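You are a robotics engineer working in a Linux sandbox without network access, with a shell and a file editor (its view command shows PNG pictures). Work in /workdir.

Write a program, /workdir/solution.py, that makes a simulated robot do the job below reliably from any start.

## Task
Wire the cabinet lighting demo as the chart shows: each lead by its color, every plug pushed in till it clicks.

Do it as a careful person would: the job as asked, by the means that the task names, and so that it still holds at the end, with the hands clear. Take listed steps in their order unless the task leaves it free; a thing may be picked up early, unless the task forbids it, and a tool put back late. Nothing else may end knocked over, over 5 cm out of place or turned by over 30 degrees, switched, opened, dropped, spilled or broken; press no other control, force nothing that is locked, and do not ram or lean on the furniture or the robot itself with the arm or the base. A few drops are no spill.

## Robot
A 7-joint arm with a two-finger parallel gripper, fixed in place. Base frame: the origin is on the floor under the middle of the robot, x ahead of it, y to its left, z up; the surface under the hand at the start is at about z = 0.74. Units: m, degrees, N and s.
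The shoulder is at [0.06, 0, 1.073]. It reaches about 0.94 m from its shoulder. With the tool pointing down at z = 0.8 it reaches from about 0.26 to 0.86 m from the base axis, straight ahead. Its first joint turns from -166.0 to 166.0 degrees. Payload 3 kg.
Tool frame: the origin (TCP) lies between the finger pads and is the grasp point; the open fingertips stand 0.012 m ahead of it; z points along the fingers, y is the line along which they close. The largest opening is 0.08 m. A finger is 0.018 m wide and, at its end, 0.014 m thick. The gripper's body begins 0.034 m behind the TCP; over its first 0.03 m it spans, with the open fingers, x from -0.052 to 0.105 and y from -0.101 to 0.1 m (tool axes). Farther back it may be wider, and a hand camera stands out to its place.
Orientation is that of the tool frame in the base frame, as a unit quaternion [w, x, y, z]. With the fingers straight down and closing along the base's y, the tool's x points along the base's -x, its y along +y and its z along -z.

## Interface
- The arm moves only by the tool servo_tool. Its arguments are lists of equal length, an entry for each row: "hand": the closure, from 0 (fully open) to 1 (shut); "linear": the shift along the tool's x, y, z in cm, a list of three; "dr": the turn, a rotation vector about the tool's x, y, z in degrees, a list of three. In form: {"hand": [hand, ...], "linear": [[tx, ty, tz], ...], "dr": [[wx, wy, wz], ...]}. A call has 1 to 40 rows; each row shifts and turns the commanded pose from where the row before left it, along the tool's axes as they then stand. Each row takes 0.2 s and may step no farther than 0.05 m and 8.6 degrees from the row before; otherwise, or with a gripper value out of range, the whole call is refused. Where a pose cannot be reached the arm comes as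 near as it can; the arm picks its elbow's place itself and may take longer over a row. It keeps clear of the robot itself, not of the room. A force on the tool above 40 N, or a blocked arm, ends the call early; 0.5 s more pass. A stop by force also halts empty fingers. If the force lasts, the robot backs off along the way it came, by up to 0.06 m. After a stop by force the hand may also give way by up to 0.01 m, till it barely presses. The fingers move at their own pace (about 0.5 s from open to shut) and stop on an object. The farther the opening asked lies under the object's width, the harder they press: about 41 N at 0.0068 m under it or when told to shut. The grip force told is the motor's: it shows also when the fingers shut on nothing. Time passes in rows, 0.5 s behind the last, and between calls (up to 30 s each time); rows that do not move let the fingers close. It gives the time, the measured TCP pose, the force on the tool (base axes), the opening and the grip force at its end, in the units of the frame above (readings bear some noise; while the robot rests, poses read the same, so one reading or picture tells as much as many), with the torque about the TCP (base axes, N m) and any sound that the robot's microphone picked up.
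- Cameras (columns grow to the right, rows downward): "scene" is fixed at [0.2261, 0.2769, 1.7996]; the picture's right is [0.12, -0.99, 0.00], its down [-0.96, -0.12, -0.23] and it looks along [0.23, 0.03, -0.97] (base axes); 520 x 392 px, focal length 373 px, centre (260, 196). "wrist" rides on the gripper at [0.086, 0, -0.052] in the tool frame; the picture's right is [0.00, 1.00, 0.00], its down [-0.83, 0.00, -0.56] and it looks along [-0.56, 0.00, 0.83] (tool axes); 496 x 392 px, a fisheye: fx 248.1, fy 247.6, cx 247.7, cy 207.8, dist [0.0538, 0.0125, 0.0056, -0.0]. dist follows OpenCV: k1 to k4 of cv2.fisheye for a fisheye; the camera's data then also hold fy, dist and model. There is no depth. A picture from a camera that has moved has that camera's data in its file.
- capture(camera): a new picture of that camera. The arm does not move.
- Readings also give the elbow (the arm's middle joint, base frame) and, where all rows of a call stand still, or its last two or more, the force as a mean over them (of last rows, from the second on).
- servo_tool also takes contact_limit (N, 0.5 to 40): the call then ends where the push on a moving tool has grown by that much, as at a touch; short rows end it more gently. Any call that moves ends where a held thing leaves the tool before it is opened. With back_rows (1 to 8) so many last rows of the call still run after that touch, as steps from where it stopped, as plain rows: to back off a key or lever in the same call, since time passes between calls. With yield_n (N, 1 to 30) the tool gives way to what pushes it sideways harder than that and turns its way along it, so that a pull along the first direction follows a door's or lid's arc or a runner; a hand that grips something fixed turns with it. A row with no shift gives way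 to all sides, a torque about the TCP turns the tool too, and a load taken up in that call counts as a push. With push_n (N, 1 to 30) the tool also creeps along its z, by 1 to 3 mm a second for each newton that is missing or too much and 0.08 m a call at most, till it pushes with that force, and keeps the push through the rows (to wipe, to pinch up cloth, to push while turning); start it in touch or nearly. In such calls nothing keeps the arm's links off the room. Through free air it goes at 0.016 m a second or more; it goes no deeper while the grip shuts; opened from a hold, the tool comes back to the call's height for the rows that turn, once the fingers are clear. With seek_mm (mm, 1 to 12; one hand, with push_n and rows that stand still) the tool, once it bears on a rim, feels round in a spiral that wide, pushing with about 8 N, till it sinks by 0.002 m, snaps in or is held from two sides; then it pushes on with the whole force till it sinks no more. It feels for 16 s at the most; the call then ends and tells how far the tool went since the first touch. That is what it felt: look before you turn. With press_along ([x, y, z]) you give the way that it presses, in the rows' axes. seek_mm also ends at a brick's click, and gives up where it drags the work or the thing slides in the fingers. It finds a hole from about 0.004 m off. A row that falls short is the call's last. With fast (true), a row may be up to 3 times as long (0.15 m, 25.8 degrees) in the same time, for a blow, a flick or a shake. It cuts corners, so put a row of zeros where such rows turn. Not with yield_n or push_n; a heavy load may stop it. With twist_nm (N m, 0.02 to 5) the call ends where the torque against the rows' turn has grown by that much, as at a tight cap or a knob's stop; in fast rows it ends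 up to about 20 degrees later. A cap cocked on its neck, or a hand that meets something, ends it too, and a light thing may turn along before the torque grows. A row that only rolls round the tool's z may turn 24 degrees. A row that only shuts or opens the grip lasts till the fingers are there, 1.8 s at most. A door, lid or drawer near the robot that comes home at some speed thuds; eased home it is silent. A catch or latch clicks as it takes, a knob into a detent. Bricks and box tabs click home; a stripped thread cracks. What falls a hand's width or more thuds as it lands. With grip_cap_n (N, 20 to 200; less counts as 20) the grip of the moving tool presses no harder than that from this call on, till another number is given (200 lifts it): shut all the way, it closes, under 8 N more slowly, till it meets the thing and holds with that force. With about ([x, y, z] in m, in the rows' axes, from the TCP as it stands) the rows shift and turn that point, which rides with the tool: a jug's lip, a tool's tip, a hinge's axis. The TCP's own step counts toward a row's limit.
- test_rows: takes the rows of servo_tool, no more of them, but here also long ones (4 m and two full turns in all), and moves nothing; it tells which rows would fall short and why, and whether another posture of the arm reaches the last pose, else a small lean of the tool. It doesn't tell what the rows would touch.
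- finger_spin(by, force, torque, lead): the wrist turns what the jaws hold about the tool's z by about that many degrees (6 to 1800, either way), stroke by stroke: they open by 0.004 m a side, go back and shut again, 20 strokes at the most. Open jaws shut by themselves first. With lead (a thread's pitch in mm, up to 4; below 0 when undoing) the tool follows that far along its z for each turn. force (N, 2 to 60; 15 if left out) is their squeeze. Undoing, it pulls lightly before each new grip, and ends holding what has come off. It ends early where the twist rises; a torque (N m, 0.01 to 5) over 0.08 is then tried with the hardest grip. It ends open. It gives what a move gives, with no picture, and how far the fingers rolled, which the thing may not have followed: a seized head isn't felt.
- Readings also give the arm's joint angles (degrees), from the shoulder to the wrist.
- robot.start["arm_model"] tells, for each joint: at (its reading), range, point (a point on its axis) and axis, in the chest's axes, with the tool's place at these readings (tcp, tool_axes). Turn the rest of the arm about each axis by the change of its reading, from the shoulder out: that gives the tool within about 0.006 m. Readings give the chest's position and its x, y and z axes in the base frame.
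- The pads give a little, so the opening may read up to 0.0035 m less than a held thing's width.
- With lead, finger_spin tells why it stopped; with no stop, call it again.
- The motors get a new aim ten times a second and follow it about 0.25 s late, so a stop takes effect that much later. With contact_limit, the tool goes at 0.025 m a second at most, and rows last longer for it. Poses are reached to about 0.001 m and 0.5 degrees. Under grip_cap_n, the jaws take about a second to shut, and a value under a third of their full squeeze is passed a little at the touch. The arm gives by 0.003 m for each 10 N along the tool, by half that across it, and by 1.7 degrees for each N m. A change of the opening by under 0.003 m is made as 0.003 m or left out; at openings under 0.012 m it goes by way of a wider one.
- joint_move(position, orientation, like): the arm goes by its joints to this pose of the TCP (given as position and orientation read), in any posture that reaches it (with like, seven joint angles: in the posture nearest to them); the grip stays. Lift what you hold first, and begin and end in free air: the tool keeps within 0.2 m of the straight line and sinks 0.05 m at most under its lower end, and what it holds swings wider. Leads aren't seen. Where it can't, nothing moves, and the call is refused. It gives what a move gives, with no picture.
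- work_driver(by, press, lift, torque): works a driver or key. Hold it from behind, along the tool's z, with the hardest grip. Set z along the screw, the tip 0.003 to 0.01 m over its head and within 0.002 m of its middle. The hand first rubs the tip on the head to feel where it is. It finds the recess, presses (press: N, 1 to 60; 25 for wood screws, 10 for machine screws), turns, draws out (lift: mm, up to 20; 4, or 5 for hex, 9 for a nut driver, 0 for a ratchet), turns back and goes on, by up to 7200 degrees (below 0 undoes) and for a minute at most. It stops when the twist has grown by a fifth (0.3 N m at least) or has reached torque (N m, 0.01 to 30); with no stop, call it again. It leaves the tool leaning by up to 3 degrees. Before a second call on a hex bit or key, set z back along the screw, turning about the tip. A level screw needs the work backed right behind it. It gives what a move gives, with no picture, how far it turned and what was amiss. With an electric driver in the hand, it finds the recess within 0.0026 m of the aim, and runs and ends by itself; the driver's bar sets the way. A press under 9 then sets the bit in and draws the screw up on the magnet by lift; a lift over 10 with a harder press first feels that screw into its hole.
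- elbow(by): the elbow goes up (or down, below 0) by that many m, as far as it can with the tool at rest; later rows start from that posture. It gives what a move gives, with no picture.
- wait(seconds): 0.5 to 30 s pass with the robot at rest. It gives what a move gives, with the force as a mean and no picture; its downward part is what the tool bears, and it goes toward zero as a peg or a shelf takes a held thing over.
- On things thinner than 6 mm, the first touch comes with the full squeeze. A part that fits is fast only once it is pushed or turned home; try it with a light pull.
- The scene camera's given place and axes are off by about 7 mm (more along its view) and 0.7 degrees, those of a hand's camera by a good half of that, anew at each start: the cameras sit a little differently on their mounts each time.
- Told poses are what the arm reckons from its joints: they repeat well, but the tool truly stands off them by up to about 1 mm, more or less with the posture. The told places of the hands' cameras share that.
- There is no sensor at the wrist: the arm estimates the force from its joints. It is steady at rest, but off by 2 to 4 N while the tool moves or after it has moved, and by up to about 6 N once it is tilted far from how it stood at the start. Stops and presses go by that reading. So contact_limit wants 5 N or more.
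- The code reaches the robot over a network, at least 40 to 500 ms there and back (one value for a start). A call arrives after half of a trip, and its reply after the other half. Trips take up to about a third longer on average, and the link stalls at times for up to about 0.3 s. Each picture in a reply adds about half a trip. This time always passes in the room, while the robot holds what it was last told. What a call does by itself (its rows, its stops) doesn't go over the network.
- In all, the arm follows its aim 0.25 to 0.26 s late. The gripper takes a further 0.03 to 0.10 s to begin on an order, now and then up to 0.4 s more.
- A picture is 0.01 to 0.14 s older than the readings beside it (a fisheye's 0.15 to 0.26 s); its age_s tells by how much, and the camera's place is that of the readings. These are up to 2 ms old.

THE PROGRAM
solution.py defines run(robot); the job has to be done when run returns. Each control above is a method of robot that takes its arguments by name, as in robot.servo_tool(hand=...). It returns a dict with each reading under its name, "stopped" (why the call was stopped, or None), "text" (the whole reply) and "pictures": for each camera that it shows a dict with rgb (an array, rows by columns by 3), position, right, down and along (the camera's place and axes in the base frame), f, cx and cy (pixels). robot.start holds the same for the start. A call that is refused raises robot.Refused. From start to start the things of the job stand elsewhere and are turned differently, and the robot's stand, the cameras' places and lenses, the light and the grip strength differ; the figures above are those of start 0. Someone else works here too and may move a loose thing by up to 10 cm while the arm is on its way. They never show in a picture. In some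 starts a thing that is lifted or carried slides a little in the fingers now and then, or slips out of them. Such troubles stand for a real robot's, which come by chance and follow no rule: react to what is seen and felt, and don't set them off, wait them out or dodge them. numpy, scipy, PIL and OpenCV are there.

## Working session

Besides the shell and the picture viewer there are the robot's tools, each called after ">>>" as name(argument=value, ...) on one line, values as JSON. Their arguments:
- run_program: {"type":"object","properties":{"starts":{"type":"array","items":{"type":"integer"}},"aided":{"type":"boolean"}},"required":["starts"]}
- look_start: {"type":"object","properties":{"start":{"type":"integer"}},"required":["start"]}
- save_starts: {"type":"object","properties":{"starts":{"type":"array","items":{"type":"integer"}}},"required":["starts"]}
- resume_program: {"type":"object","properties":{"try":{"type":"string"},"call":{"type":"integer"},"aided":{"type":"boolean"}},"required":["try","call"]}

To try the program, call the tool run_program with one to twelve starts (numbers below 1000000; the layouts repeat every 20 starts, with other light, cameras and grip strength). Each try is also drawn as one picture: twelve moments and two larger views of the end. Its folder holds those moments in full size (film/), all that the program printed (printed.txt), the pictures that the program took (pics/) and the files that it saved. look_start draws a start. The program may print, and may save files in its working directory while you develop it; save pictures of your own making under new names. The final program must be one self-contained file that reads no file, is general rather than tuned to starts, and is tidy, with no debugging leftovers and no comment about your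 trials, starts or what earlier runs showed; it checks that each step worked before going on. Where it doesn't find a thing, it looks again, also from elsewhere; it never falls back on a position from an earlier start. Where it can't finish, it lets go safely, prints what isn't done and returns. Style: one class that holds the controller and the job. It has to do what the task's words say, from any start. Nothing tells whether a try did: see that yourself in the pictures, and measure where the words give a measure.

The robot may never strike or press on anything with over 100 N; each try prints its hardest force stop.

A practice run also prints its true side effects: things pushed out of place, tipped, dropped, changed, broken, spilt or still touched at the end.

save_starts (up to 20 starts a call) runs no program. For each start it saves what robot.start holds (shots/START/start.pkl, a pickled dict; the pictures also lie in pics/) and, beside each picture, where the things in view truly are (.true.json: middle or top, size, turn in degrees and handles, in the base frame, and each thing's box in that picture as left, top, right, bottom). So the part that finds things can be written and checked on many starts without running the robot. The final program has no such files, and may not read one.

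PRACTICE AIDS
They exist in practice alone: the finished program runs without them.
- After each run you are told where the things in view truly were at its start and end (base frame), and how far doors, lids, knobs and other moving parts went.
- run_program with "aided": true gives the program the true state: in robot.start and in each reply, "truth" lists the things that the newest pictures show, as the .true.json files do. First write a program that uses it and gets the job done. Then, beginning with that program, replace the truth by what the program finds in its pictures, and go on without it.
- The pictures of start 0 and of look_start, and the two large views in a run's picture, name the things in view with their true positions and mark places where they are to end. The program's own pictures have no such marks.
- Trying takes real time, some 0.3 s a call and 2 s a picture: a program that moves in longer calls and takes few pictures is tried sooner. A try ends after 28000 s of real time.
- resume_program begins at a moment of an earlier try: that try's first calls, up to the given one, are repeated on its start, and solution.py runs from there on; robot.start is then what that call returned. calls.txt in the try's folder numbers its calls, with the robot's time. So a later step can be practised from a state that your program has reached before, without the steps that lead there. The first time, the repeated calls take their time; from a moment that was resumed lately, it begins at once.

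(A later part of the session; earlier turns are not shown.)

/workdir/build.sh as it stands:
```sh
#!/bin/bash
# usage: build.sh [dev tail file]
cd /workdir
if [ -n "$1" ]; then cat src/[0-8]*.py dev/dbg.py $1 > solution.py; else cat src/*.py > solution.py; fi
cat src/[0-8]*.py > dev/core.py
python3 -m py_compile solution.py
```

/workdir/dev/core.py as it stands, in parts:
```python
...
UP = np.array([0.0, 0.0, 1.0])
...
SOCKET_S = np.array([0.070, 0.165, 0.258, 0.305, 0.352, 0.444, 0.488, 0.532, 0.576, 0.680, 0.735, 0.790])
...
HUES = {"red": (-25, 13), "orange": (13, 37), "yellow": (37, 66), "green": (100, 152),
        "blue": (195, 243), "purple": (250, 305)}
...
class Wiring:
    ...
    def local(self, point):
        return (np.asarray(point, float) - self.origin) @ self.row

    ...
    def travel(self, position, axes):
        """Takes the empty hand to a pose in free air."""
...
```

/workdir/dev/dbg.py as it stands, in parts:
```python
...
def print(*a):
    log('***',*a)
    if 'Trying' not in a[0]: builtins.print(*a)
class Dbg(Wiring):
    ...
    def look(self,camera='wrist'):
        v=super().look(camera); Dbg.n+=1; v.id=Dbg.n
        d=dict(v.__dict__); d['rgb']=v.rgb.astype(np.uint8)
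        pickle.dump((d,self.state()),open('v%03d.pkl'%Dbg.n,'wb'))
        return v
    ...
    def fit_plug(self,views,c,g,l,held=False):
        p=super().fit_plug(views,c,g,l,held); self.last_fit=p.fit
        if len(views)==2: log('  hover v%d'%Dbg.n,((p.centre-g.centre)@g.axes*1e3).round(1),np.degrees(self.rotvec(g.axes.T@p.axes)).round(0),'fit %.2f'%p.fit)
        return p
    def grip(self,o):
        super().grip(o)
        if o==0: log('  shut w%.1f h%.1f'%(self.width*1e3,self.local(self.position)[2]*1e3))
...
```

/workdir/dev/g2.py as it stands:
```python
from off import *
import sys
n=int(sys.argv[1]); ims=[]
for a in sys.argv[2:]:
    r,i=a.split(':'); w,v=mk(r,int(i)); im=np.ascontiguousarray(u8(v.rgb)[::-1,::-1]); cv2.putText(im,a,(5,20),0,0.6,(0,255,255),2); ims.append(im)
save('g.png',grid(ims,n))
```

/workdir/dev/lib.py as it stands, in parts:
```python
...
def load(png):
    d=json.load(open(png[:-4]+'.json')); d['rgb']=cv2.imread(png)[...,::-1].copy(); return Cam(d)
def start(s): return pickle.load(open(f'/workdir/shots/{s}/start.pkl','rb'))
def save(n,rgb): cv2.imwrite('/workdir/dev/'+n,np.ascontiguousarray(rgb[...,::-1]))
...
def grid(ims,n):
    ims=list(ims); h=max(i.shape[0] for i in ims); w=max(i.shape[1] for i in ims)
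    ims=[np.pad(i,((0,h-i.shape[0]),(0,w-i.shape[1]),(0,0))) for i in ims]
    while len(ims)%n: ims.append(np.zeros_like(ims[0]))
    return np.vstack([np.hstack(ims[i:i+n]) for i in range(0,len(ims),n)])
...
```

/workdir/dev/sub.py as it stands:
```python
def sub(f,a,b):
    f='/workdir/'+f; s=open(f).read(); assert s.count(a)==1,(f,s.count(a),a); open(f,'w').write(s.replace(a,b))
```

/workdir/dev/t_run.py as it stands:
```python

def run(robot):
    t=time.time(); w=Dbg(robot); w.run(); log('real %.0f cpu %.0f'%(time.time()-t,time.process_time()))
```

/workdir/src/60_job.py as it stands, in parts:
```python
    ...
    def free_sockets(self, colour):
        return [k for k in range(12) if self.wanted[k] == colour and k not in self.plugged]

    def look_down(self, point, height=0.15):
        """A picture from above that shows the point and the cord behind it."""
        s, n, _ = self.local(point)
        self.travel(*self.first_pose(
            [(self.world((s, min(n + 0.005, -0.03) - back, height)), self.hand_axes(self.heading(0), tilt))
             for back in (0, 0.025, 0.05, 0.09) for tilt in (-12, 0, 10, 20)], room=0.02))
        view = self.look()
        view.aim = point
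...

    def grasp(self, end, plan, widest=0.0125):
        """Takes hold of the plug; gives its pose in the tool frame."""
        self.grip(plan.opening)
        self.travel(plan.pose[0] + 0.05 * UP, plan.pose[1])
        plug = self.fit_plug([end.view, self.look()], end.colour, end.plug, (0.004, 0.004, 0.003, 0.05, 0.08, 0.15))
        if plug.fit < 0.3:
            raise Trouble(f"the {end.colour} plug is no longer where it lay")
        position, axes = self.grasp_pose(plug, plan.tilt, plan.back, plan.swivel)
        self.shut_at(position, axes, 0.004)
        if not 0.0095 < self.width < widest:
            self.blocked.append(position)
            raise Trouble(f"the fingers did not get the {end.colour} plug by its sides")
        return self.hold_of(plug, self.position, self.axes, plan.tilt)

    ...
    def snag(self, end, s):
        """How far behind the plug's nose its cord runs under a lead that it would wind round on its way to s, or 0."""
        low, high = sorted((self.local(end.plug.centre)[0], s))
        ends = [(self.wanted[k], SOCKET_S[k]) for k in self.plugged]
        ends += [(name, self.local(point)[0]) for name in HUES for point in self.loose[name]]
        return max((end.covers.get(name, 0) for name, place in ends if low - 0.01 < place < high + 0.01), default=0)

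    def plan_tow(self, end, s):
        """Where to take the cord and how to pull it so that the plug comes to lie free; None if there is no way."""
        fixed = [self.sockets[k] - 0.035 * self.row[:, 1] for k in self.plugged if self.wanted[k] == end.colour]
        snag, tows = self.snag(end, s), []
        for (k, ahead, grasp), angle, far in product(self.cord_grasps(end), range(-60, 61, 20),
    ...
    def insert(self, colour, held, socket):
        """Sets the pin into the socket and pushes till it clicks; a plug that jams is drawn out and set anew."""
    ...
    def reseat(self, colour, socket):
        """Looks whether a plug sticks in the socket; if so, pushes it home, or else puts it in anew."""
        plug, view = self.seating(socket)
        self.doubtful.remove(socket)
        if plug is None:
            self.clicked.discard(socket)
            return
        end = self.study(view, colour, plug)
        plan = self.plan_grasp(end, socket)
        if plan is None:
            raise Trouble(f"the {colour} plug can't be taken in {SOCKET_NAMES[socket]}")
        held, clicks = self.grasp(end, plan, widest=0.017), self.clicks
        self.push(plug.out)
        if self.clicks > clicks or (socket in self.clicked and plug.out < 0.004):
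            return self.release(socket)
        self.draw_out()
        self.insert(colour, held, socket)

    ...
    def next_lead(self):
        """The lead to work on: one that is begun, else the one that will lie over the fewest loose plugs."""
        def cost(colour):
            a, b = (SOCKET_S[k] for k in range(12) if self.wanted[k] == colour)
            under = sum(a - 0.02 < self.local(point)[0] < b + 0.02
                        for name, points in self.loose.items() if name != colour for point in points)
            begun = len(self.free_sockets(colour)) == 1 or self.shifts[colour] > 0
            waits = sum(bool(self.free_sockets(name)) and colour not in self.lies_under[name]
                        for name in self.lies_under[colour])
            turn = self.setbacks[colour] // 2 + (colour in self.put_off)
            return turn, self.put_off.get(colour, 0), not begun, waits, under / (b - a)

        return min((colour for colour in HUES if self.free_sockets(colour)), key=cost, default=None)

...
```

```bash
cd /workdir; python3 - <<'EOF'
import sys; sys.path.insert(0,'dev')
from sub import sub
f='src/60_job.py'
sub(f,'''        return [k for k in range(12) if self.wanted[k] == colour and k not in self.plugged]
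''','''        return [k for k in range(12) if self.wanted[k] == colour and k not in self.plugged]

    def span(self, colour):
        """The s of the lead's two sockets."""
        return [SOCKET_S[k] for k in range(12) if self.wanted[k] == colour]

    def loose_s(self, colour):
        return sorted(self.local(point)[0] for point in self.loose[colour])
''')
sub(f,'''        low, high = sorted((self.local(end.plug.centre)[0], s))
        ends = [(self.wanted[k], SOCKET_S[k]) for k in self.plugged]
        ends += [(name, self.local(point)[0]) for name in HUES for point in self.loose[name]]
        return max((end.covers.get(name, 0) for name, place in ends if low - 0.01 < place < high + 0.01), default=0)
''','''        low, high = sorted((self.local(end.plug.centre)[0], s))

        def winds(name):
            fixed = [SOCKET_S[k] for k in self.plugged if self.wanted[k] == name]
            leaves_loop = len(fixed) == 2 and not min(fixed) < s < max(fixed)
            return leaves_loop or any(low - 0.01 < place < high + 0.01 for place in fixed + self.loose_s(name))

        return max((behind for name, behind in end.covers.items() if winds(name)), default=0)
''')
sub(f,'''        """The lead to work on: one that is begun, else the one that will lie over the fewest loose plugs."""
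        def cost(colour):
            a, b = (SOCKET_S[k] for k in range(12) if self.wanted[k] == colour)
            under = sum(a - 0.02 < self.local(point)[0] < b + 0.02
                        for name, points in self.loose.items() if name != colour for point in points)
''','''        """The lead to work on: one that is begun, else the one whose loop will trap the fewest loose plugs."""
        def cost(colour):
            a, b = self.span(colour)
            trapped = sum(0.3 if a < SOCKET_S[socket] < b else 1 for name in HUES if name != colour
                          for s, socket in zip(self.loose_s(name), self.free_sockets(name)) if a - 0.02 < s < b + 0.02)
''')
sub(f,"not begun, waits, under / (b - a)","not begun, waits, trapped / (b - a)")
sub(f,'''    def grasp(self, end, plan, widest=0.0125):
        """Takes hold of the plug; gives its pose in the tool frame."""
        self.grip(plan.opening)
        self.travel(plan.pose[0] + 0.05 * UP, plan.pose[1])
        plug = self.fit_plug([end.view, self.look()], end.colour, end.plug, (0.004, 0.004, 0.003, 0.05, 0.08, 0.15))
        if plug.fit < 0.3:
''','''    def grasp(self, end, plan, loose=True):
        """Takes hold of the plug, after a second look if it is loose; gives its pose in the tool frame."""
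        self.grip(plan.opening)
        self.travel(plan.pose[0] + 0.05 * UP, plan.pose[1])
        plug = end.plug
        if loose:
            plug = self.fit_plug([end.view, self.look()], end.colour, plug, (0.004, 0.004, 0.003, 0.05, 0.08, 0.15))
        if plug.fit < 0.3:
''')
sub(f,"if not 0.0095 < self.width < widest:","if not 0.0095 < self.width < (0.0125 if loose else 0.017):")
sub(f,"self.grasp(end, plan, widest=0.017)","self.grasp(end, plan, loose=False)")
EOF
awk 'length>120{print FILENAME": "FNR": "length}' src/*.py; ./build.sh dev/t_run.py
```

```text
(no output)
```

>>> run_program(starts=[223,225,226,227,230,231,237,236,238,224,250,233])

```text
start 223: the program ran to its end; ended at 737 s after 482 calls; force stops 0; side effects: none; picture: runs/024_start223/film.png
truly, at the start (base frame, m): purple lead middle [0.343, 0.452, 0.743]; purple plug middle [0.386, 0.561, 0.746], turned -41.0 degrees; purple plug middle [0.446, 0.508, 0.746], turned -41.0 degrees; yellow lead middle [0.271, 0.538, 0.743]; yellow plug middle [0.281, 0.655, 0.746], turned -25.0 degrees; yellow plug middle [0.354, 0.621, 0.746], turned -25.0 degrees; orange lead middle [0.422, 0.39, 0.743]; orange plug middle [0.503, 0.473, 0.746], turned -64.0 degrees; orange plug middle [0.538, 0.401, 0.746], turned -64.0 degrees; red lead middle [0.695, 0.034, 0.743]; red plug middle [0.753, 0.135, 0.746], turned -50.0 degrees; red plug middle [0.804, 0.074, 0.746], turned -50.0 degrees; green lead middle [0.539, 0.276, 0.743]; green plug middle [0.584, 0.383, 0.746], turned -43.0 degrees; green plug middle [0.643, 0.329, 0.746], turned -43.0 degrees; blue lead middle [0.523, 0.123, 0.74]
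truly, at the end (base frame, m): purple lead middle [0.41, 0.513, 0.754]; purple plug middle [0.393, 0.662, 0.77], turned -45.0 degrees; purple plug middle [0.559, 0.496, 0.77], turned -45.0 degrees; yellow lead middle [0.415, 0.487, 0.755]; yellow plug middle [0.46, 0.594, 0.77], turned -45.0 degrees; yellow plug middle [0.526, 0.529, 0.77], turned -45.0 degrees; orange lead middle [0.548, 0.354, 0.755]; orange plug middle [0.592, 0.462, 0.77], turned -45.0 degrees; orange plug middle [0.657, 0.397, 0.77], turned -45.0 degrees; red lead middle [0.72, 0.211, 0.757]; red plug middle [0.688, 0.366, 0.771], turned -46.0 degrees; red plug middle [0.863, 0.191, 0.77], turned -45.0 degrees; green lead middle [0.745, 0.188, 0.754]; green plug middle [0.719, 0.335, 0.77], turned -46.0 degrees; green plug middle [0.902, 0.153, 0.77], turned -45.0 degrees; blue lead middle [0.71, 0.192, 0.754]
All twelve plugs clicked in as the chart shows and are still home.

start 225: the program ran to its end; ended at 804 s after 510 calls; force stops 0; side effects: none; picture: runs/024_start225/film.png
truly, at the start (base frame, m): purple lead middle [0.361, 0.356, 0.743]; purple plug middle [0.368, 0.472, 0.746], turned -23.0 degrees; purple plug middle [0.441, 0.44, 0.746], turned -23.0 degrees; yellow lead middle [0.256, 0.508, 0.743]; yellow plug middle [0.308, 0.613, 0.746], turned -46.0 degrees; yellow plug middle [0.363, 0.555, 0.746], turned -46.0 degrees; orange lead middle [0.472, 0.259, 0.743]; orange plug middle [0.523, 0.358, 0.746], turned -42.0 degrees; orange plug middle [0.583, 0.305, 0.746], turned -42.0 degrees; red lead middle [0.644, 0.027, 0.743]; red plug middle [0.708, 0.123, 0.746], turned -57.0 degrees; red plug middle [0.757, 0.058, 0.746], turned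 -54.0 degrees; green lead middle [0.482, 0.147, 0.742]; green plug middle [0.534, 0.25, 0.746], turned -45.0 degrees; green plug middle [0.59, 0.193, 0.746], turned -47.0 degrees; blue lead middle [0.556, 0.072, 0.743]
truly, at the end (base frame, m): purple lead middle [0.411, 0.443, 0.755]; purple plug middle [0.393, 0.591, 0.77], turned -45.0 degrees; purple plug middle [0.559, 0.425, 0.77], turned -45.0 degrees; yellow lead middle [0.415, 0.416, 0.755]; yellow plug middle [0.46, 0.524, 0.77], turned -45.0 degrees; yellow plug middle [0.526, 0.458, 0.77], turned -45.0 degrees; orange lead middle [0.54, 0.293, 0.755]; orange plug middle [0.592, 0.392, 0.77], turned -45.0 degrees; orange plug middle [0.657, 0.327, 0.77], turned -45.0 degrees; red lead middle [0.71, 0.146, 0.759]; red plug middle [0.689, 0.295, 0.77], turned -45.0 degrees; red plug middle [0.863, 0.12, 0.771], turned -45.0 degrees; green lead middle [0.749, 0.112, 0.754]; green plug middle [0.72, 0.264, 0.77], turned -44.0 degrees; green plug middle [0.902, 0.082, 0.77], turned -45.0 degrees; blue lead middle [0.713, 0.119, 0.754]
All twelve plugs clicked in as the chart shows and are still home.

start 226: the program ran to its end; ended at 1079 s after 568 calls; force stops 0; side effects: none; picture: runs/024_start226/film.png
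truly, at the start (base frame, m): purple lead middle [0.265, 0.493, 0.744]; purple plug middle [0.351, 0.573, 0.746], turned -64.0 degrees; purple plug middle [0.381, 0.499, 0.746], turned -69.0 degrees; yellow lead middle [0.225, 0.583, 0.744]; yellow plug middle [0.227, 0.703, 0.746], turned -19.0 degrees; yellow plug middle [0.299, 0.67, 0.746], turned -23.0 degrees; orange lead middle [0.368, 0.454, 0.743]; orange plug middle [0.442, 0.544, 0.746], turned -60.0 degrees; orange plug middle [0.483, 0.475, 0.746], turned -60.0 degrees; red lead middle [0.635, 0.04, 0.742]; red plug middle [0.684, 0.146, 0.746], turned -45.0 degrees; red plug middle [0.741, 0.09, 0.746], turned -45.0 degrees; green lead middle [0.585, 0.245, 0.743]; green plug middle [0.582, 0.362, 0.746], turned -19.0 degrees; green plug middle [0.658, 0.337, 0.746], turned -18.0 degrees; blue lead middle [0.571, 0.165, 0.744]
truly, at the end (base frame, m): purple lead middle [0.408, 0.549, 0.756]; purple plug middle [0.358, 0.697, 0.769], turned -45.0 degrees; purple plug middle [0.524, 0.531, 0.77], turned -45.0 degrees; yellow lead middle [0.391, 0.532, 0.758]; yellow plug middle [0.425, 0.63, 0.769], turned -45.0 degrees; yellow plug middle [0.491, 0.564, 0.77], turned -45.0 degrees; orange lead middle [0.513, 0.389, 0.753]; orange plug middle [0.557, 0.498, 0.77], turned -45.0 degrees; orange plug middle [0.622, 0.433, 0.77], turned -45.0 degrees; red lead middle [0.673, 0.253, 0.755]; red plug middle [0.653, 0.401, 0.77], turned -45.0 degrees; red plug middle [0.827, 0.227, 0.77], turned -49.0 degrees; green lead middle [0.715, 0.217, 0.757]; green plug middle [0.684, 0.37, 0.77], turned -45.0 degrees; green plug middle [0.866, 0.188, 0.771], turned -46.0 degrees; blue lead middle [0.683, 0.221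, 0.753]
All twelve plugs clicked in as the chart shows and are still home.

start 227: the program ran to its end; ended at 943 s after 582 calls; force stops 0; side effects: none; picture: runs/024_start227/film.png
truly, at the start (base frame, m): purple lead middle [0.313, 0.391, 0.743]; purple plug middle [0.359, 0.51, 0.746], turned -31.0 degrees; purple plug middle [0.413, 0.434, 0.746], turned -42.0 degrees; yellow lead middle [0.234, 0.597, 0.743]; yellow plug middle [0.322, 0.674, 0.746], turned -69.0 degrees; yellow plug middle [0.351, 0.599, 0.746], turned -69.0 degrees; orange lead middle [0.398, 0.339, 0.743]; orange plug middle [0.463, 0.431, 0.746], turned -52.0 degrees; orange plug middle [0.512, 0.372, 0.746], turned -57.0 degrees; red lead middle [0.787, 0.026, 0.743]; red plug middle [0.774, 0.142, 0.746], turned -14.0 degrees; red plug middle [0.852, 0.122, 0.746], turned -14.0 degrees; green lead middle [0.514, 0.32, 0.743]; green plug middle [0.593, 0.411, 0.746], turned -65.0 degrees; green plug middle [0.626, 0.338, 0.746], turned -65.0 degrees; blue lead middle [0.607, 0.068, 0.742]
truly, at the end (base frame, m): purple lead middle [0.41, 0.513, 0.754]; purple plug middle [0.393, 0.662, 0.77], turned -45.0 degrees; purple plug middle [0.559, 0.496, 0.77], turned -45.0 degrees; yellow lead middle [0.415, 0.487, 0.755]; yellow plug middle [0.46, 0.594, 0.77], turned -45.0 degrees; yellow plug middle [0.526, 0.529, 0.77], turned -45.0 degrees; orange lead middle [0.549, 0.354, 0.752]; orange plug middle [0.592, 0.462, 0.77], turned -45.0 degrees; orange plug middle [0.657, 0.397, 0.769], turned -44.0 degrees; red lead middle [0.711, 0.215, 0.758]; red plug middle [0.689, 0.366, 0.77], turned -44.0 degrees; red plug middle [0.863, 0.191, 0.77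], turned -45.0 degrees; green lead middle [0.749, 0.181, 0.757]; green plug middle [0.72, 0.335, 0.77], turned -45.0 degrees; green plug middle [0.902, 0.152, 0.769], turned -45.0 degrees; blue lead middle [0.718, 0.187, 0.753]
All twelve plugs clicked in as the chart shows and are still home.

start 230: the program ran to its end; ended at 816 s after 517 calls; force stops 0; side effects: none; picture: runs/024_start230/film.png
truly, at the start (base frame, m): purple lead middle [0.336, 0.35, 0.743]; purple plug middle [0.383, 0.457, 0.746], turned -44.0 degrees; purple plug middle [0.44, 0.402, 0.746], turned -44.0 degrees; yellow lead middle [0.272, 0.508, 0.743]; yellow plug middle [0.338, 0.604, 0.746], turned -55.0 degrees; yellow plug middle [0.384, 0.538, 0.746], turned -55.0 degrees; orange lead middle [0.425, 0.26, 0.743]; orange plug middle [0.478, 0.364, 0.746], turned -47.0 degrees; orange plug middle [0.532, 0.305, 0.746], turned -47.0 degrees; red lead middle [0.667, -0.001, 0.743]; red plug middle [0.766, 0.06, 0.746], turned -78.0 degrees; red plug middle [0.783, -0.018, 0.746], turned -78.0 degrees; green lead middle [0.542, 0.121, 0.744]; green plug middle [0.562, 0.236, 0.746], turned -30.0 degrees; green plug middle [0.631, 0.196, 0.746], turned -32.0 degrees; blue lead middle [0.578, 0.144, 0.743]
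truly, at the end (base frame, m): purple lead middle [0.41, 0.442, 0.756]; purple plug middle [0.393, 0.591, 0.77], turned -45.0 degrees; purple plug middle [0.559, 0.425, 0.77], turned -45.0 degrees; yellow lead middle [0.414, 0.418, 0.754]; yellow plug middle [0.46, 0.524, 0.77], turned -45.0 degrees; yellow plug middle [0.526, 0.458, 0.77], turned -45.0 degrees; orange lead middle [0.55, 0.281, 0.755]; orange plug middle [0.592, 0.391, 0.77], turned -45.0 degrees; orange plug middle [0.657, 0.326, 0.77], turned -45.0 degrees; red lead middle [0.71, 0.147, 0.76]; red plug middle [0.688, 0.295, 0.77], turned -45.0 degrees; red plug middle [0.863, 0.121, 0.771], turned -45.0 degrees; green lead middle [0.75, 0.11, 0.753]; green plug middle [0.72, 0.264, 0.77], turned -43.0 degrees; green plug middle [0.902, 0.082, 0.77], turned -45.0 degrees; blue lead middle [0.711, 0.121, 0.754]
All twelve plugs clicked in as the chart shows and are still home.

start 231: the program ran to its end; ended at 670 s after 471 calls; force stops 0; side effects: none; picture: runs/024_start231/film.png
truly, at the start (base frame, m): purple lead middle [0.282, 0.438, 0.743]; purple plug middle [0.348, 0.534, 0.746], turned -55.0 degrees; purple plug middle [0.394, 0.469, 0.746], turned -55.0 degrees; yellow lead middle [0.118, 0.509, 0.743]; yellow plug middle [0.217, 0.57, 0.746], turned -79.0 degrees; yellow plug middle [0.233, 0.492, 0.746], turned -79.0 degrees; orange lead middle [0.382, 0.329, 0.743]; orange plug middle [0.427, 0.437, 0.746], turned -43.0 degrees; orange plug middle [0.486, 0.383, 0.746], turned -43.0 degrees; red lead middle [0.646, 0.045, 0.743]; red plug middle [0.701, 0.147, 0.746], turned -48.0 degrees; red plug middle [0.754, 0.087, 0.746], turned -48.0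 degrees; green lead middle [0.45, 0.257, 0.743]; green plug middle [0.514, 0.354, 0.746], turned -53.0 degrees; green plug middle [0.562, 0.29, 0.746], turned -53.0 degrees; blue lead middle [0.545, 0.153, 0.743]
truly, at the end (base frame, m): purple lead middle [0.34, 0.513, 0.755]; purple plug middle [0.322, 0.662, 0.77], turned -45.0 degrees; purple plug middle [0.488, 0.495, 0.77], turned -45.0 degrees; yellow lead middle [0.344, 0.487, 0.755]; yellow plug middle [0.389, 0.594, 0.77], turned -45.0 degrees; yellow plug middle [0.455, 0.529, 0.77], turned -45.0 degrees; orange lead middle [0.476, 0.355, 0.755]; orange plug middle [0.522, 0.462, 0.77], turned -45.0 degrees; orange plug middle [0.587, 0.397, 0.77], turned -45.0 degrees; red lead middle [0.641, 0.214, 0.757]; red plug middle [0.618, 0.366, 0.77], turned -44.0 degrees; red plug middle [0.792, 0.191, 0.771], turned -45.0 degrees; green lead middle [0.677, 0.182, 0.759]; green plug middle [0.649, 0.335, 0.77], turned -45.0 degrees; green plug middle [0.831, 0.152, 0.771], turned -45.0 degrees; blue lead middle [0.643, 0.19, 0.752]
All twelve plugs clicked in as the chart shows and are still home.

start 237: the program ran to its end; ended at 878 s after 530 calls; force stops 0; side effects: none; picture: runs/024_start237/film.png
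truly, at the start (base frame, m): purple lead middle [0.274, 0.485, 0.744]; purple plug middle [0.357, 0.568, 0.746], turned -68.0 degrees; purple plug middle [0.387, 0.494, 0.746], turned -68.0 degrees; yellow lead middle [0.185, 0.422, 0.742]; yellow plug middle [0.231, 0.529, 0.746], turned -43.0 degrees; yellow plug middle [0.289, 0.474, 0.746], turned -43.0 degrees; orange lead middle [0.376, 0.305, 0.744]; orange plug middle [0.424, 0.412, 0.746], turned -48.0 degrees; orange plug middle [0.481, 0.354, 0.746], turned -46.0 degrees; red lead middle [0.585, 0.082, 0.744]; red plug middle [0.69, 0.134, 0.746], turned -84.0 degrees; red plug middle [0.699, 0.054, 0.746], turned -83.0 degrees; green lead middle [0.412, 0.326, 0.743]; green plug middle [0.486, 0.419, 0.746], turned -59.0 degrees; green plug middle [0.522, 0.348, 0.746], turned -54.0 degrees; blue lead middle [0.546, 0.082, 0.742]
truly, at the end (base frame, m): purple lead middle [0.342, 0.512, 0.754]; purple plug middle [0.322, 0.662, 0.77], turned -45.0 degrees; purple plug middle [0.488, 0.496, 0.77], turned -45.0 degrees; yellow lead middle [0.344, 0.487, 0.755]; yellow plug middle [0.389, 0.595, 0.77], turned -45.0 degrees; yellow plug middle [0.455, 0.529, 0.77], turned -45.0 degrees; orange lead middle [0.478, 0.353, 0.755]; orange plug middle [0.522, 0.462, 0.77], turned -44.0 degrees; orange plug middle [0.587, 0.397, 0.77], turned -45.0 degrees; red lead middle [0.638, 0.22, 0.758]; red plug middle [0.618, 0.366, 0.77], turned -45.0 degrees; red plug middle [0.792, 0.191, 0.77], turned -45.0 degrees; green lead middle [0.678, 0.182, 0.759]; green plug middle [0.649, 0.335, 0.77], turned -45.0 degrees; green plug middle [0.831, 0.152, 0.771], turned -45.0 degrees; blue lead middle [0.643,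 0.19, 0.752]
All twelve plugs clicked in as the chart shows and are still home.

start 236: the program ran to its end; ended at 766 s after 481 calls; force stops 0; side effects: none; picture: runs/024_start236/film.png
truly, at the start (base frame, m): purple lead middle [0.365, 0.255, 0.743]; purple plug middle [0.419, 0.357, 0.746], turned -52.0 degrees; purple plug middle [0.474, 0.3, 0.746], turned -50.0 degrees; yellow lead middle [0.273, 0.485, 0.743]; yellow plug middle [0.288, 0.601, 0.746], turned -27.0 degrees; yellow plug middle [0.359, 0.564, 0.746], turned -27.0 degrees; orange lead middle [0.416, 0.283, 0.743]; orange plug middle [0.499, 0.365, 0.746], turned -66.0 degrees; orange plug middle [0.531, 0.29, 0.746], turned -62.0 degrees; red lead middle [0.808, -0.045, 0.743]; red plug middle [0.799, 0.071, 0.746], turned -16.0 degrees; red plug middle [0.876, 0.05, 0.746], turned -16.0 degrees; green lead middle [0.555, 0.231, 0.743]; green plug middle [0.622, 0.326, 0.746], turned -56.0 degrees; green plug middle [0.668, 0.26, 0.746], turned -56.0 degrees; blue lead middle [0.618, 0.066, 0.743]
truly, at the end (base frame, m): purple lead middle [0.41, 0.443, 0.754]; purple plug middle [0.393, 0.591, 0.77], turned -45.0 degrees; purple plug middle [0.559, 0.425, 0.77], turned -45.0 degrees; yellow lead middle [0.415, 0.416, 0.755]; yellow plug middle [0.46, 0.524, 0.77], turned -45.0 degrees; yellow plug middle [0.526, 0.458, 0.77], turned -45.0 degrees; orange lead middle [0.547, 0.285, 0.755]; orange plug middle [0.592, 0.391, 0.77], turned -45.0 degrees; orange plug middle [0.657, 0.326, 0.77], turned -45.0 degrees; red lead middle [0.712, 0.144, 0.757]; red plug middle [0.689, 0.295, 0.77], turned -45.0 degrees; red plug middle [0.863, 0.121,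 0.77], turned -45.0 degrees; green lead middle [0.748, 0.111, 0.757]; green plug middle [0.72, 0.264, 0.77], turned -45.0 degrees; green plug middle [0.902, 0.082, 0.769], turned -45.0 degrees; blue lead middle [0.713, 0.12, 0.752]
All twelve plugs clicked in as the chart shows and are still home.

start 238: the program ran to its end; ended at 802 s after 482 calls; force stops 0; side effects: none; picture: runs/024_start238/film.png
truly, at the start (base frame, m): purple lead middle [0.365, 0.363, 0.743]; purple plug middle [0.387, 0.478, 0.746], turned -31.0 degrees; purple plug middle [0.456, 0.437, 0.746], turned -31.0 degrees; yellow lead middle [0.189, 0.481, 0.743]; yellow plug middle [0.282, 0.552, 0.746], turned -73.0 degrees; yellow plug middle [0.305, 0.475, 0.746], turned -73.0 degrees; orange lead middle [0.443, 0.287, 0.743]; orange plug middle [0.511, 0.383, 0.746], turned -55.0 degrees; orange plug middle [0.555, 0.315, 0.746], turned -52.0 degrees; red lead middle [0.702, -0.095, 0.742]; red plug middle [0.757, 0.008, 0.746], turned -48.0 degrees; red plug middle [0.811, -0.052, 0.746], turned -48.0 degrees; green lead middle [0.431, 0.184, 0.742]; green plug middle [0.487, 0.287, 0.746], turned -52.0 degrees; green plug middle [0.541, 0.224, 0.746], turned -48.0 degrees; blue lead middle [0.658, 0.052, 0.743]
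truly, at the end (base frame, m): purple lead middle [0.411, 0.443, 0.755]; purple plug middle [0.393, 0.591, 0.77], turned -45.0 degrees; purple plug middle [0.559, 0.425, 0.77], turned -45.0 degrees; yellow lead middle [0.415, 0.416, 0.755]; yellow plug middle [0.46, 0.524, 0.77], turned -45.0 degrees; yellow plug middle [0.526, 0.458, 0.77], turned -45.0 degrees; orange lead middle [0.547, 0.284, 0.756]; orange plug middle [0.592, 0.392, 0.77], turned -45.0 degrees; orange plug middle [0.657, 0.326, 0.77], turned -45.0 degrees; red lead middle [0.712, 0.144, 0.758]; red plug middle [0.689, 0.295, 0.77], turned -45.0 degrees; red plug middle [0.863, 0.121, 0.771], turned -45.0 degrees; green lead middle [0.748, 0.111, 0.759]; green plug middle [0.72, 0.264, 0.77], turned -45.0 degrees; green plug middle [0.902, 0.082, 0.77], turned -44.0 degrees; blue lead middle [0.714, 0.119, 0.753]
All twelve plugs clicked in as the chart shows and are still home.

start 224: the program ran to its end; ended at 988 s after 654 calls; force stops 0; side effects: none; picture: runs/024_start224/film.png
truly, at the start (base frame, m): purple lead middle [0.352, 0.385, 0.743]; purple plug middle [0.398, 0.49, 0.746], turned -42.0 degrees; purple plug middle [0.459, 0.438, 0.746], turned -45.0 degrees; yellow lead middle [0.243, 0.357, 0.741]; yellow plug middle [0.252, 0.474, 0.746], turned -23.0 degrees; yellow plug middle [0.33, 0.435, 0.748], turned -29.0 degrees; orange lead middle [0.429, 0.256, 0.744]; orange plug middle [0.51, 0.343, 0.746], turned -63.0 degrees; orange plug middle [0.544, 0.269, 0.746], turned -62.0 degrees; red lead middle [0.73, -0.076, 0.743]; red plug middle [0.785, 0.026, 0.746], turned -48.0 degrees; red plug middle [0.838, -0.033, 0.746], turned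 -48.0 degrees; green lead middle [0.517, 0.236, 0.743]; green plug middle [0.599, 0.318, 0.746], turned -65.0 degrees; green plug middle [0.633, 0.245, 0.746], turned -65.0 degrees; blue lead middle [0.566, 0.072, 0.743]
truly, at the end (base frame, m): purple lead middle [0.411, 0.442, 0.755]; purple plug middle [0.393, 0.591, 0.77], turned -44.0 degrees; purple plug middle [0.559, 0.425, 0.77], turned -45.0 degrees; yellow lead middle [0.415, 0.417, 0.755]; yellow plug middle [0.46, 0.524, 0.77], turned -45.0 degrees; yellow plug middle [0.526, 0.458, 0.77], turned -45.0 degrees; orange lead middle [0.551, 0.281, 0.755]; orange plug middle [0.592, 0.391, 0.77], turned -45.0 degrees; orange plug middle [0.657, 0.326, 0.77], turned -45.0 degrees; red lead middle [0.71, 0.145, 0.758]; red plug middle [0.689, 0.295, 0.77], turned -44.0 degrees; red plug middle [0.863, 0.121, 0.77], turned -46.0 degrees; green lead middle [0.744, 0.114, 0.758]; green plug middle [0.72, 0.264, 0.77], turned -43.0 degrees; green plug middle [0.901, 0.082, 0.77], turned -48.0 degrees; blue lead middle [0.713, 0.12, 0.753]
All twelve plugs clicked in as the chart shows and are still home.

start 250: the program ran to its end; ended at 769 s after 516 calls; force stops 0; side effects: none; picture: runs/024_start250/film.png
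truly, at the start (base frame, m): purple lead middle [0.336, 0.35, 0.743]; purple plug middle [0.383, 0.457, 0.746], turned -44.0 degrees; purple plug middle [0.44, 0.402, 0.746], turned -44.0 degrees; yellow lead middle [0.272, 0.508, 0.743]; yellow plug middle [0.338, 0.604, 0.746], turned -55.0 degrees; yellow plug middle [0.384, 0.538, 0.746], turned -55.0 degrees; orange lead middle [0.425, 0.26, 0.743]; orange plug middle [0.478, 0.364, 0.746], turned -47.0 degrees; orange plug middle [0.532, 0.305, 0.746], turned -47.0 degrees; red lead middle [0.667, -0.001, 0.743]; red plug middle [0.766, 0.06, 0.746], turned -78.0 degrees; red plug middle [0.783, -0.018, 0.746], turned -78.0 degrees; green lead middle [0.542, 0.121, 0.744]; green plug middle [0.562, 0.236, 0.746], turned -30.0 degrees; green plug middle [0.631, 0.196, 0.746], turned -32.0 degrees; blue lead middle [0.578, 0.144, 0.743]
truly, at the end (base frame, m): purple lead middle [0.411, 0.442, 0.754]; purple plug middle [0.393, 0.591, 0.769], turned -45.0 degrees; purple plug middle [0.559, 0.425, 0.77], turned -45.0 degrees; yellow lead middle [0.414, 0.418, 0.755]; yellow plug middle [0.46, 0.524, 0.77], turned -45.0 degrees; yellow plug middle [0.526, 0.458, 0.771], turned -45.0 degrees; orange lead middle [0.55, 0.281, 0.755]; orange plug middle [0.592, 0.392, 0.77], turned -45.0 degrees; orange plug middle [0.657, 0.326, 0.77], turned -45.0 degrees; red lead middle [0.71, 0.147, 0.76]; red plug middle [0.689, 0.295, 0.77], turned -45.0 degrees; red plug middle [0.863, 0.121, 0.771], turned -45.0 degrees; green lead middle [0.749, 0.111, 0.753]; green plug middle [0.72, 0.264, 0.77], turned -44.0 degrees; green plug middle [0.902, 0.082, 0.77], turned -46.0 degrees; blue lead middle [0.711, 0.121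, 0.754]
All twelve plugs clicked in as the chart shows and are still home.

start 233: the program ran to its end; ended at 99 s after 87 calls; force stops 0; side effects: none; picture: runs/024_start233/film.png
truly, at the start (base frame, m): purple lead middle [0.353, 0.331, 0.743]; purple plug middle [0.434, 0.415, 0.746], turned -64.0 degrees; purple plug middle [0.469, 0.343, 0.746], turned -64.0 degrees; yellow lead middle [0.193, 0.35, 0.742]; yellow plug middle [0.258, 0.447, 0.746], turned -54.0 degrees; yellow plug middle [0.305, 0.383, 0.746], turned -54.0 degrees; orange lead middle [0.502, 0.211, 0.743]; orange plug middle [0.532, 0.324, 0.746], turned -35.0 degrees; orange plug middle [0.597, 0.278, 0.746], turned -35.0 degrees; red lead middle [0.666, -0.126, 0.742]; red plug middle [0.745, -0.04, 0.746], turned -63.0 degrees; red plug middle [0.781, -0.111, 0.746], turned -63.0 degrees; green lead middle [0.57, 0.102, 0.743]; green plug middle [0.632, 0.196, 0.746], turned -48.0 degrees; green plug middle [0.685, 0.137, 0.746], turned -48.0 degrees; blue lead middle [0.54, -0.012, 0.741]
truly, at the end (base frame, m): purple lead middle [0.353, 0.331, 0.743]; purple plug middle [0.434, 0.415, 0.746], turned -64.0 degrees; purple plug middle [0.469, 0.343, 0.746], turned -64.0 degrees; yellow lead middle [0.193, 0.35, 0.742]; yellow plug middle [0.305, 0.383, 0.746], turned -54.0 degrees; orange lead middle [0.502, 0.211, 0.743]; orange plug middle [0.532, 0.324, 0.746], turned -35.0 degrees; orange plug middle [0.597, 0.278, 0.746], turned -35.0 degrees; red lead middle [0.666, -0.126, 0.742]; red plug middle [0.745, -0.04, 0.746], turned -63.0 degrees; red plug middle [0.781, -0.111, 0.746], turned -63.0 degrees; green lead middle [0.57, 0.102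, 0.743]; green plug middle [0.632, 0.196, 0.746], turned -48.0 degrees; green plug middle [0.685, 0.137, 0.746], turned -48.0 degrees; blue lead middle [0.54, -0.012, 0.741]; blue plug middle [0.549, 0.104, 0.746], turned -25.0 degrees
Stopped: the sockets could not be measured. Not done: driver OUT, sensor OUT, dimmer DOOR, dimmer IN, dimmer OUT, splitter IN, splitter A, splitter B, splitter C, lights SPOT, lights SHELF, lights PLINTH.
```

```bash
cd /workdir; cat runs/024_start233/log.txt | cut -c1-220; cd dev; cat off.py; python3 g2.py 3 024_start233:1 024_start233:2 024_start233:3 024_start233:4 024_start233:6 024_start233:9
```

```text
row 0.66 [0.617 0.84  0.74 ] 16.5
row 0.79 [0.591 0.834 0.74 ] 18.0
chart []
chart []
chart [('pbyypoorgbrg', 7)]
chart [('pyypoorgbbrg', 63)]
*** Stopped: the sockets could not be measured. Not done: driver OUT, sensor OUT, dimmer DOOR, dimmer IN, dimmer OUT, splitter IN, splitter A, splitter B, splitter C, lights SPOT, lights SHELF, lights PLINTH.
real 237 cpu 4
from lib import *
import core
from core import *
def mk(run,i):
    d,st=pickle.load(open(f'/workdir/runs/{run}/v{i:03d}.pkl','rb'))
    s=int(run.split('start')[1].split('_')[0])%20
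    w=Wiring(SimpleNamespace(start=start(s),Refused=RuntimeError)); w.__dict__.update(st)
    d['rgb']=d['rgb'].astype(np.float32)
    return w,SimpleNamespace(**d)
def u8(im): return np.clip(im,0,255).astype(np.uint8)
def truth(s):
    T={}
    for c in ['scene','wrist']:
        for t in json.load(open(f'/workdir/shots/{s%20}/pics/000_{c}.true.json'))['things']:
            if 'plug' in t['name']: T[(t['name'].split()[0],tuple(t['centre']))]=t['yaw']+90
    return T
def draw(w,v,plugs,k=2,im=None):
    if im is None: im=np.ascontiguousarray(up(u8(v.rgb),k))
    for p in plugs:
        C=np.array(list(product((-1,1),repeat=3)))*BODY
        px=(w.project(v,p.centre+C@p.axes.T)+0.5)*k-0.5
        for a in range(8):
            for b in range(a):
                if bin(a^b).count('1')==1: cv2.line(im,tuple((px[a]*8).round().astype(int)),tuple((px[b]*8).round().astype(int)),(255,255,255),1,cv2.LINE_AA,3)
        t=(w.project(v,p.centre+0.024*p.axes[:,0])+0.5)*k-0.5
        cv2.circle(im,tuple(t.round().astype(int)),2,(0,255,255),-1)
    return im
```

View /workdir/dev/g.png

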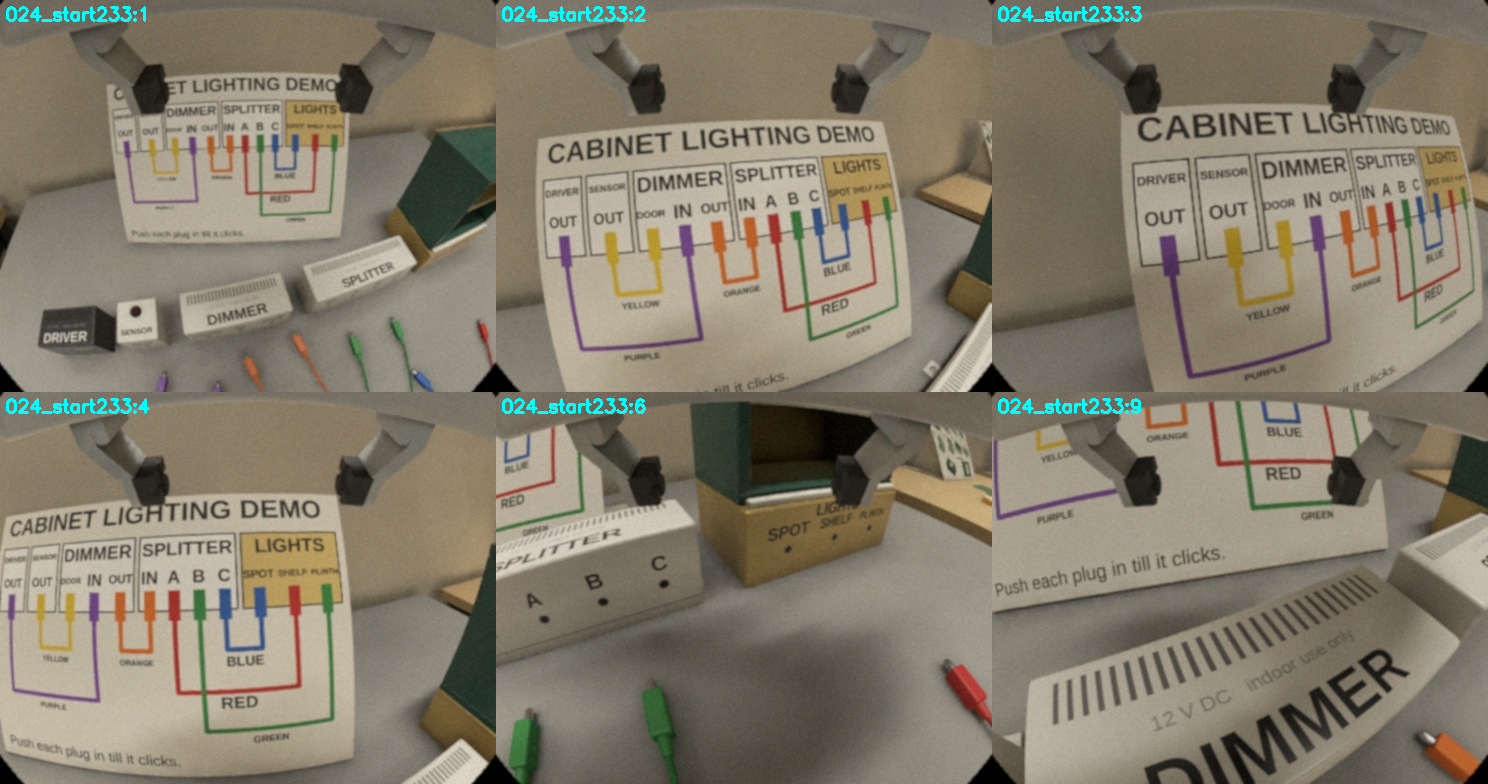

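```bash
cd /workdir; ls shots | tr '\n' ' '; echo; ls runs/024_start233/pics | head; cat dev/lib.py; grep -h "^row" runs/0[12]*/log.txt | awk '{print $2}' | sort -n | tr '\n' ' ' | cut -c1-2500
```

```text
0 1 10 11 12 13 14 15 16 17 18 19 2 3 4 5 6 7 8 9 
000_scene.json
000_scene.png
000_wrist.json
000_wrist.png
003_wrist.json
003_wrist.png
007_wrist.json
007_wrist.png
010_wrist.json
010_wrist.png
import numpy as np, cv2, json, pickle, glob, os
from scipy.spatial.transform import Rotation as Rot
class Cam:
    def __init__(s,d):
        s.d=d
        s.p=np.array(d['position'],float); R=np.array([d['right'],d['down'],d['along']],float).T
        u,_,vt=np.linalg.svd(R); s.R=u@vt
        s.f=np.array([d['f'],d.get('fy',d['f'])]); s.c=np.array([d['cx'],d['cy']]); s.k=np.array(d['dist']) if 'dist' in d else None
        s.rgb=d.get('rgb')
    def proj(s,P):
        q=(np.asarray(P,float)-s.p)@s.R
        if s.k is None: return q[...,:2]/q[...,2:]*s.f+s.c
        r=np.linalg.norm(q[...,:2],axis=-1); t=np.arctan2(r,q[...,2]); t2=t*t
        td=t*(1+t2*(s.k[0]+t2*(s.k[1]+t2*(s.k[2]+t2*s.k[3]))))
        return q[...,:2]*(td/np.maximum(r,1e-12))[...,None]*s.f+s.c
    def ray(s,uv):
        m=(np.asarray(uv,float)-s.c)/s.f
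        if s.k is None: q=np.concatenate([m,np.ones_like(m[...,:1])],-1)
        else:
            td=np.linalg.norm(m,axis=-1); t=td.copy()
            for _ in range(12):
                t2=t*t; t=td/(1+t2*(s.k[0]+t2*(s.k[1]+t2*(s.k[2]+t2*s.k[3]))))
            q=np.concatenate([m*(np.sin(t)/np.maximum(td,1e-12))[...,None],np.cos(t)[...,None]],-1)
        q=q/np.linalg.norm(q,axis=-1,keepdims=True)
        return q@s.R.T
    def onz(s,uv,z):
        r=s.ray(uv); return s.p+r*((z-s.p[2])/r[...,2])[...,None]
def load(png):
    d=json.load(open(png[:-4]+'.json')); d['rgb']=cv2.imread(png)[...,::-1].copy(); return Cam(d)
def start(s): return pickle.load(open(f'/workdir/shots/{s}/start.pkl','rb'))
def save(n,rgb): cv2.imwrite('/workdir/dev/'+n,np.ascontiguousarray(rgb[...,::-1]))
def up(im,k): return cv2.resize(im,None,fx=k,fy=k,interpolation=cv2.INTER_CUBIC)
def grid(ims,n):
    ims=list(ims); h=max(i.shape[0] for i in ims); w=max(i.shape[1] for i in ims)
    ims=[np.pad(i,((0,h-i.shape[0]),(0,w-i.shape[1]),(0,0))) for i in ims]
    while len(ims)%n: ims.append(np.zeros_like(ims[0]))
    return np.vstack([np.hstack(ims[i:i+n]) for i in range(0,len(ims),n)])
def warp(c,O,ax,ay,nx,ny,res):
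    i,j=np.meshgrid(np.arange(nx),np.arange(ny))
    P=np.asarray(O)+i[...,None]*res*np.asarray(ax)+j[...,None]*res*np.asarray(ay)
    uv=c.proj(P).astype(np.float32)
    return cv2.remap(c.rgb,uv[...,0],uv[...,1],cv2.INTER_CUBIC)
0.64 0.66 0.66 0.66 0.70 0.70 0.71 0.72 0.75 0.75 0.75 0.75 0.75 0.75 0.75 0.76 0.77 0.77 0.77 0.77 0.78 0.78 0.78 0.78 0.79 0.79 0.79 0.79 0.79 0.79 0.80 0.80 0.80 0.80 0.81 0.81 0.81 0.81 0.82 0.83 0.83 0.83 0.83 0.83 0.83 0.83 0.83 0.84 0.84 0.84 0.84 0.84 0.84 0.84 0.84 0.84 0.84 0.85 0.85 0.85 0.85 0.85 0.85 0.85 0.85 0.85 0.85 0.85 0.85 0.85 0.85 0.85 0.85 0.85 0.85 0.85 0.86 0.86 0.86 0.86 0.86 0.86 0.86 0.87 0.87 0.87 0.88 0.88 0.88 0.88 0.88 0.88 0.88 0.88 0.88 0.88 0.89 0.89 0.89 0.89 0.89 0.89 0.89 0.89 0.89 0.89 0.89 0.89 0.90 0.90 0.90 0.90 0.90 0.90 0.90 0.90 0.90 0.90 0.91 0.91 0.91 0.91 0.91 0.91 0.91 0.91 0.91 0.91 0.91 0.92 0.92 0.92 0.92 0.92 0.92 0.92 0.92 0.92 0.92 0.93 0.93 0.93 0.93 0.93 0.93 0.93 0.93 0.93 0.93 0.94 0.94 0.94 0.94 0.94 0.94 0.94 0.94 0.94 0.94 0.94 0.95 0.95 0.95 0.95 0.95 0.95 0.95 0.96 0.96 0.96 0.96 0.96 0.96 0.96 0.96 0.96 0.96 0.96 0.96 0.96 0.96 0.96 0.96 0.97 0.97 0.97 0.97 0.97 0.97 0.97 0.97 0.97 0.97 0.97 0.97 0.97 0.97 0.98 0.98 0.98 0.98 0.98 0.98 0.98 0.98 0.98 0.98 0.98 0.98 0.98 0.98 0.98 0.98 0.98 0.98 0.99 0.99 0.99 0.99 0.99 0.99 0.99 0.99 0.99 0.99 0.99 0.99 0.99 0.99 0.99 0.99 0.99 0.99 0.99 0.99 0.99 0.99 0.99 0.99 0.99 0.99 1.00 1.00 1.00 1.00 1.00 1.00 1.00 1.00 1.00 1.00 1.00 1.00 1.00 1.00 1.00 1.01 1.01 1.01 1.01 1.01 1.02 
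```

>>> save_starts(starts=[233])

```text
shots/233: start.pkl, pics/000_scene.true.json, pics/000_wrist.true.json
```

>>> save_starts(starts=[1000,1001,1002,1003,1004,1005,1006,1007,1008,1009,1010,1011,1012,1013,1014,1015,1016,1017,1018,1019])

```text
shots/1000: start.pkl, pics/000_scene.true.json, pics/000_wrist.true.json
shots/1001: start.pkl, pics/000_scene.true.json, pics/000_wrist.true.json
shots/1002: start.pkl, pics/000_scene.true.json, pics/000_wrist.true.json
shots/1003: start.pkl, pics/000_scene.true.json, pics/000_wrist.true.json
shots/1004: start.pkl, pics/000_scene.true.json, pics/000_wrist.true.json
shots/1005: start.pkl, pics/000_scene.true.json, pics/000_wrist.true.json
shots/1006: start.pkl, pics/000_scene.true.json, pics/000_wrist.true.json
shots/1007: start.pkl, pics/000_scene.true.json, pics/000_wrist.true.json
shots/1008: start.pkl, pics/000_scene.true.json, pics/000_wrist.true.json
shots/1009: start.pkl, pics/000_scene.true.json, pics/000_wrist.true.json
shots/1010: start.pkl, pics/000_scene.true.json, pics/000_wrist.true.json
shots/1011: start.pkl, pics/000_scene.true.json, pics/000_wrist.true.json
shots/1012: start.pkl, pics/000_scene.true.json, pics/000_wrist.true.json
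shots/1013: start.pkl, pics/000_scene.true.json, pics/000_wrist.true.json
shots/1014: start.pkl, pics/000_scene.true.json, pics/000_wrist.true.json
shots/1015: start.pkl, pics/000_scene.true.json, pics/000_wrist.true.json
shots/1016: start.pkl, pics/000_scene.true.json, pics/000_wrist.true.json
shots/1017: start.pkl, pics/000_scene.true.json, pics/000_wrist.true.json
shots/1018: start.pkl, pics/000_scene.true.json, pics/000_wrist.true.json
shots/1019: start.pkl, pics/000_scene.true.json, pics/000_wrist.true.json
```

>>> save_starts(starts=[1020,1021,1022,1023,1024,1025,1026,1027,1028,1029,1030,1031,1032,1033,1034,1035,1036,1037,1038,1039])

```text
shots/1020: start.pkl, pics/000_scene.true.json, pics/000_wrist.true.json
shots/1021: start.pkl, pics/000_scene.true.json, pics/000_wrist.true.json
shots/1022: start.pkl, pics/000_scene.true.json, pics/000_wrist.true.json
shots/1023: start.pkl, pics/000_scene.true.json, pics/000_wrist.true.json
shots/1024: start.pkl, pics/000_scene.true.json, pics/000_wrist.true.json
shots/1025: start.pkl, pics/000_scene.true.json, pics/000_wrist.true.json
shots/1026: start.pkl, pics/000_scene.true.json, pics/000_wrist.true.json
shots/1027: start.pkl, pics/000_scene.true.json, pics/000_wrist.true.json
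shots/1028: start.pkl, pics/000_scene.true.json, pics/000_wrist.true.json
shots/1029: start.pkl, pics/000_scene.true.json, pics/000_wrist.true.json
shots/1030: start.pkl, pics/000_scene.true.json, pics/000_wrist.true.json
shots/1031: start.pkl, pics/000_scene.true.json, pics/000_wrist.true.json
shots/1032: start.pkl, pics/000_scene.true.json, pics/000_wrist.true.json
shots/1033: start.pkl, pics/000_scene.true.json, pics/000_wrist.true.json
shots/1034: start.pkl, pics/000_scene.true.json, pics/000_wrist.true.json
shots/1035: start.pkl, pics/000_scene.true.json, pics/000_wrist.true.json
shots/1036: start.pkl, pics/000_scene.true.json, pics/000_wrist.true.json
shots/1037: start.pkl, pics/000_scene.true.json, pics/000_wrist.true.json
shots/1038: start.pkl, pics/000_scene.true.json, pics/000_wrist.true.json
shots/1039: start.pkl, pics/000_scene.true.json, pics/000_wrist.true.json
```

```bash
cd /workdir/dev; python3 - <<'EOF'
from off import *
ims=[]
for s in (233,13,1013):
    try: S=start(s)
    except Exception as e: print(e); continue
    ims+= [np.asarray(S['pictures'][c]['rgb']) for c in ('scene','wrist')]
save('g.png',grid(ims[0::2]+ims[1::2],len(ims)//2))
EOF
python3 -c "
import json; print([ (t['name']) for t in json.load(open('/workdir/shots/233/pics/000_scene.true.json'))['things']])"
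```

```text
['purple lead', 'purple plug', 'purple plug', 'yellow lead', 'yellow plug', 'yellow plug', 'orange lead', 'orange plug', 'orange plug', 'red lead', 'red plug', 'red plug', 'green lead', 'green plug', 'green plug', 'blue lead']
```

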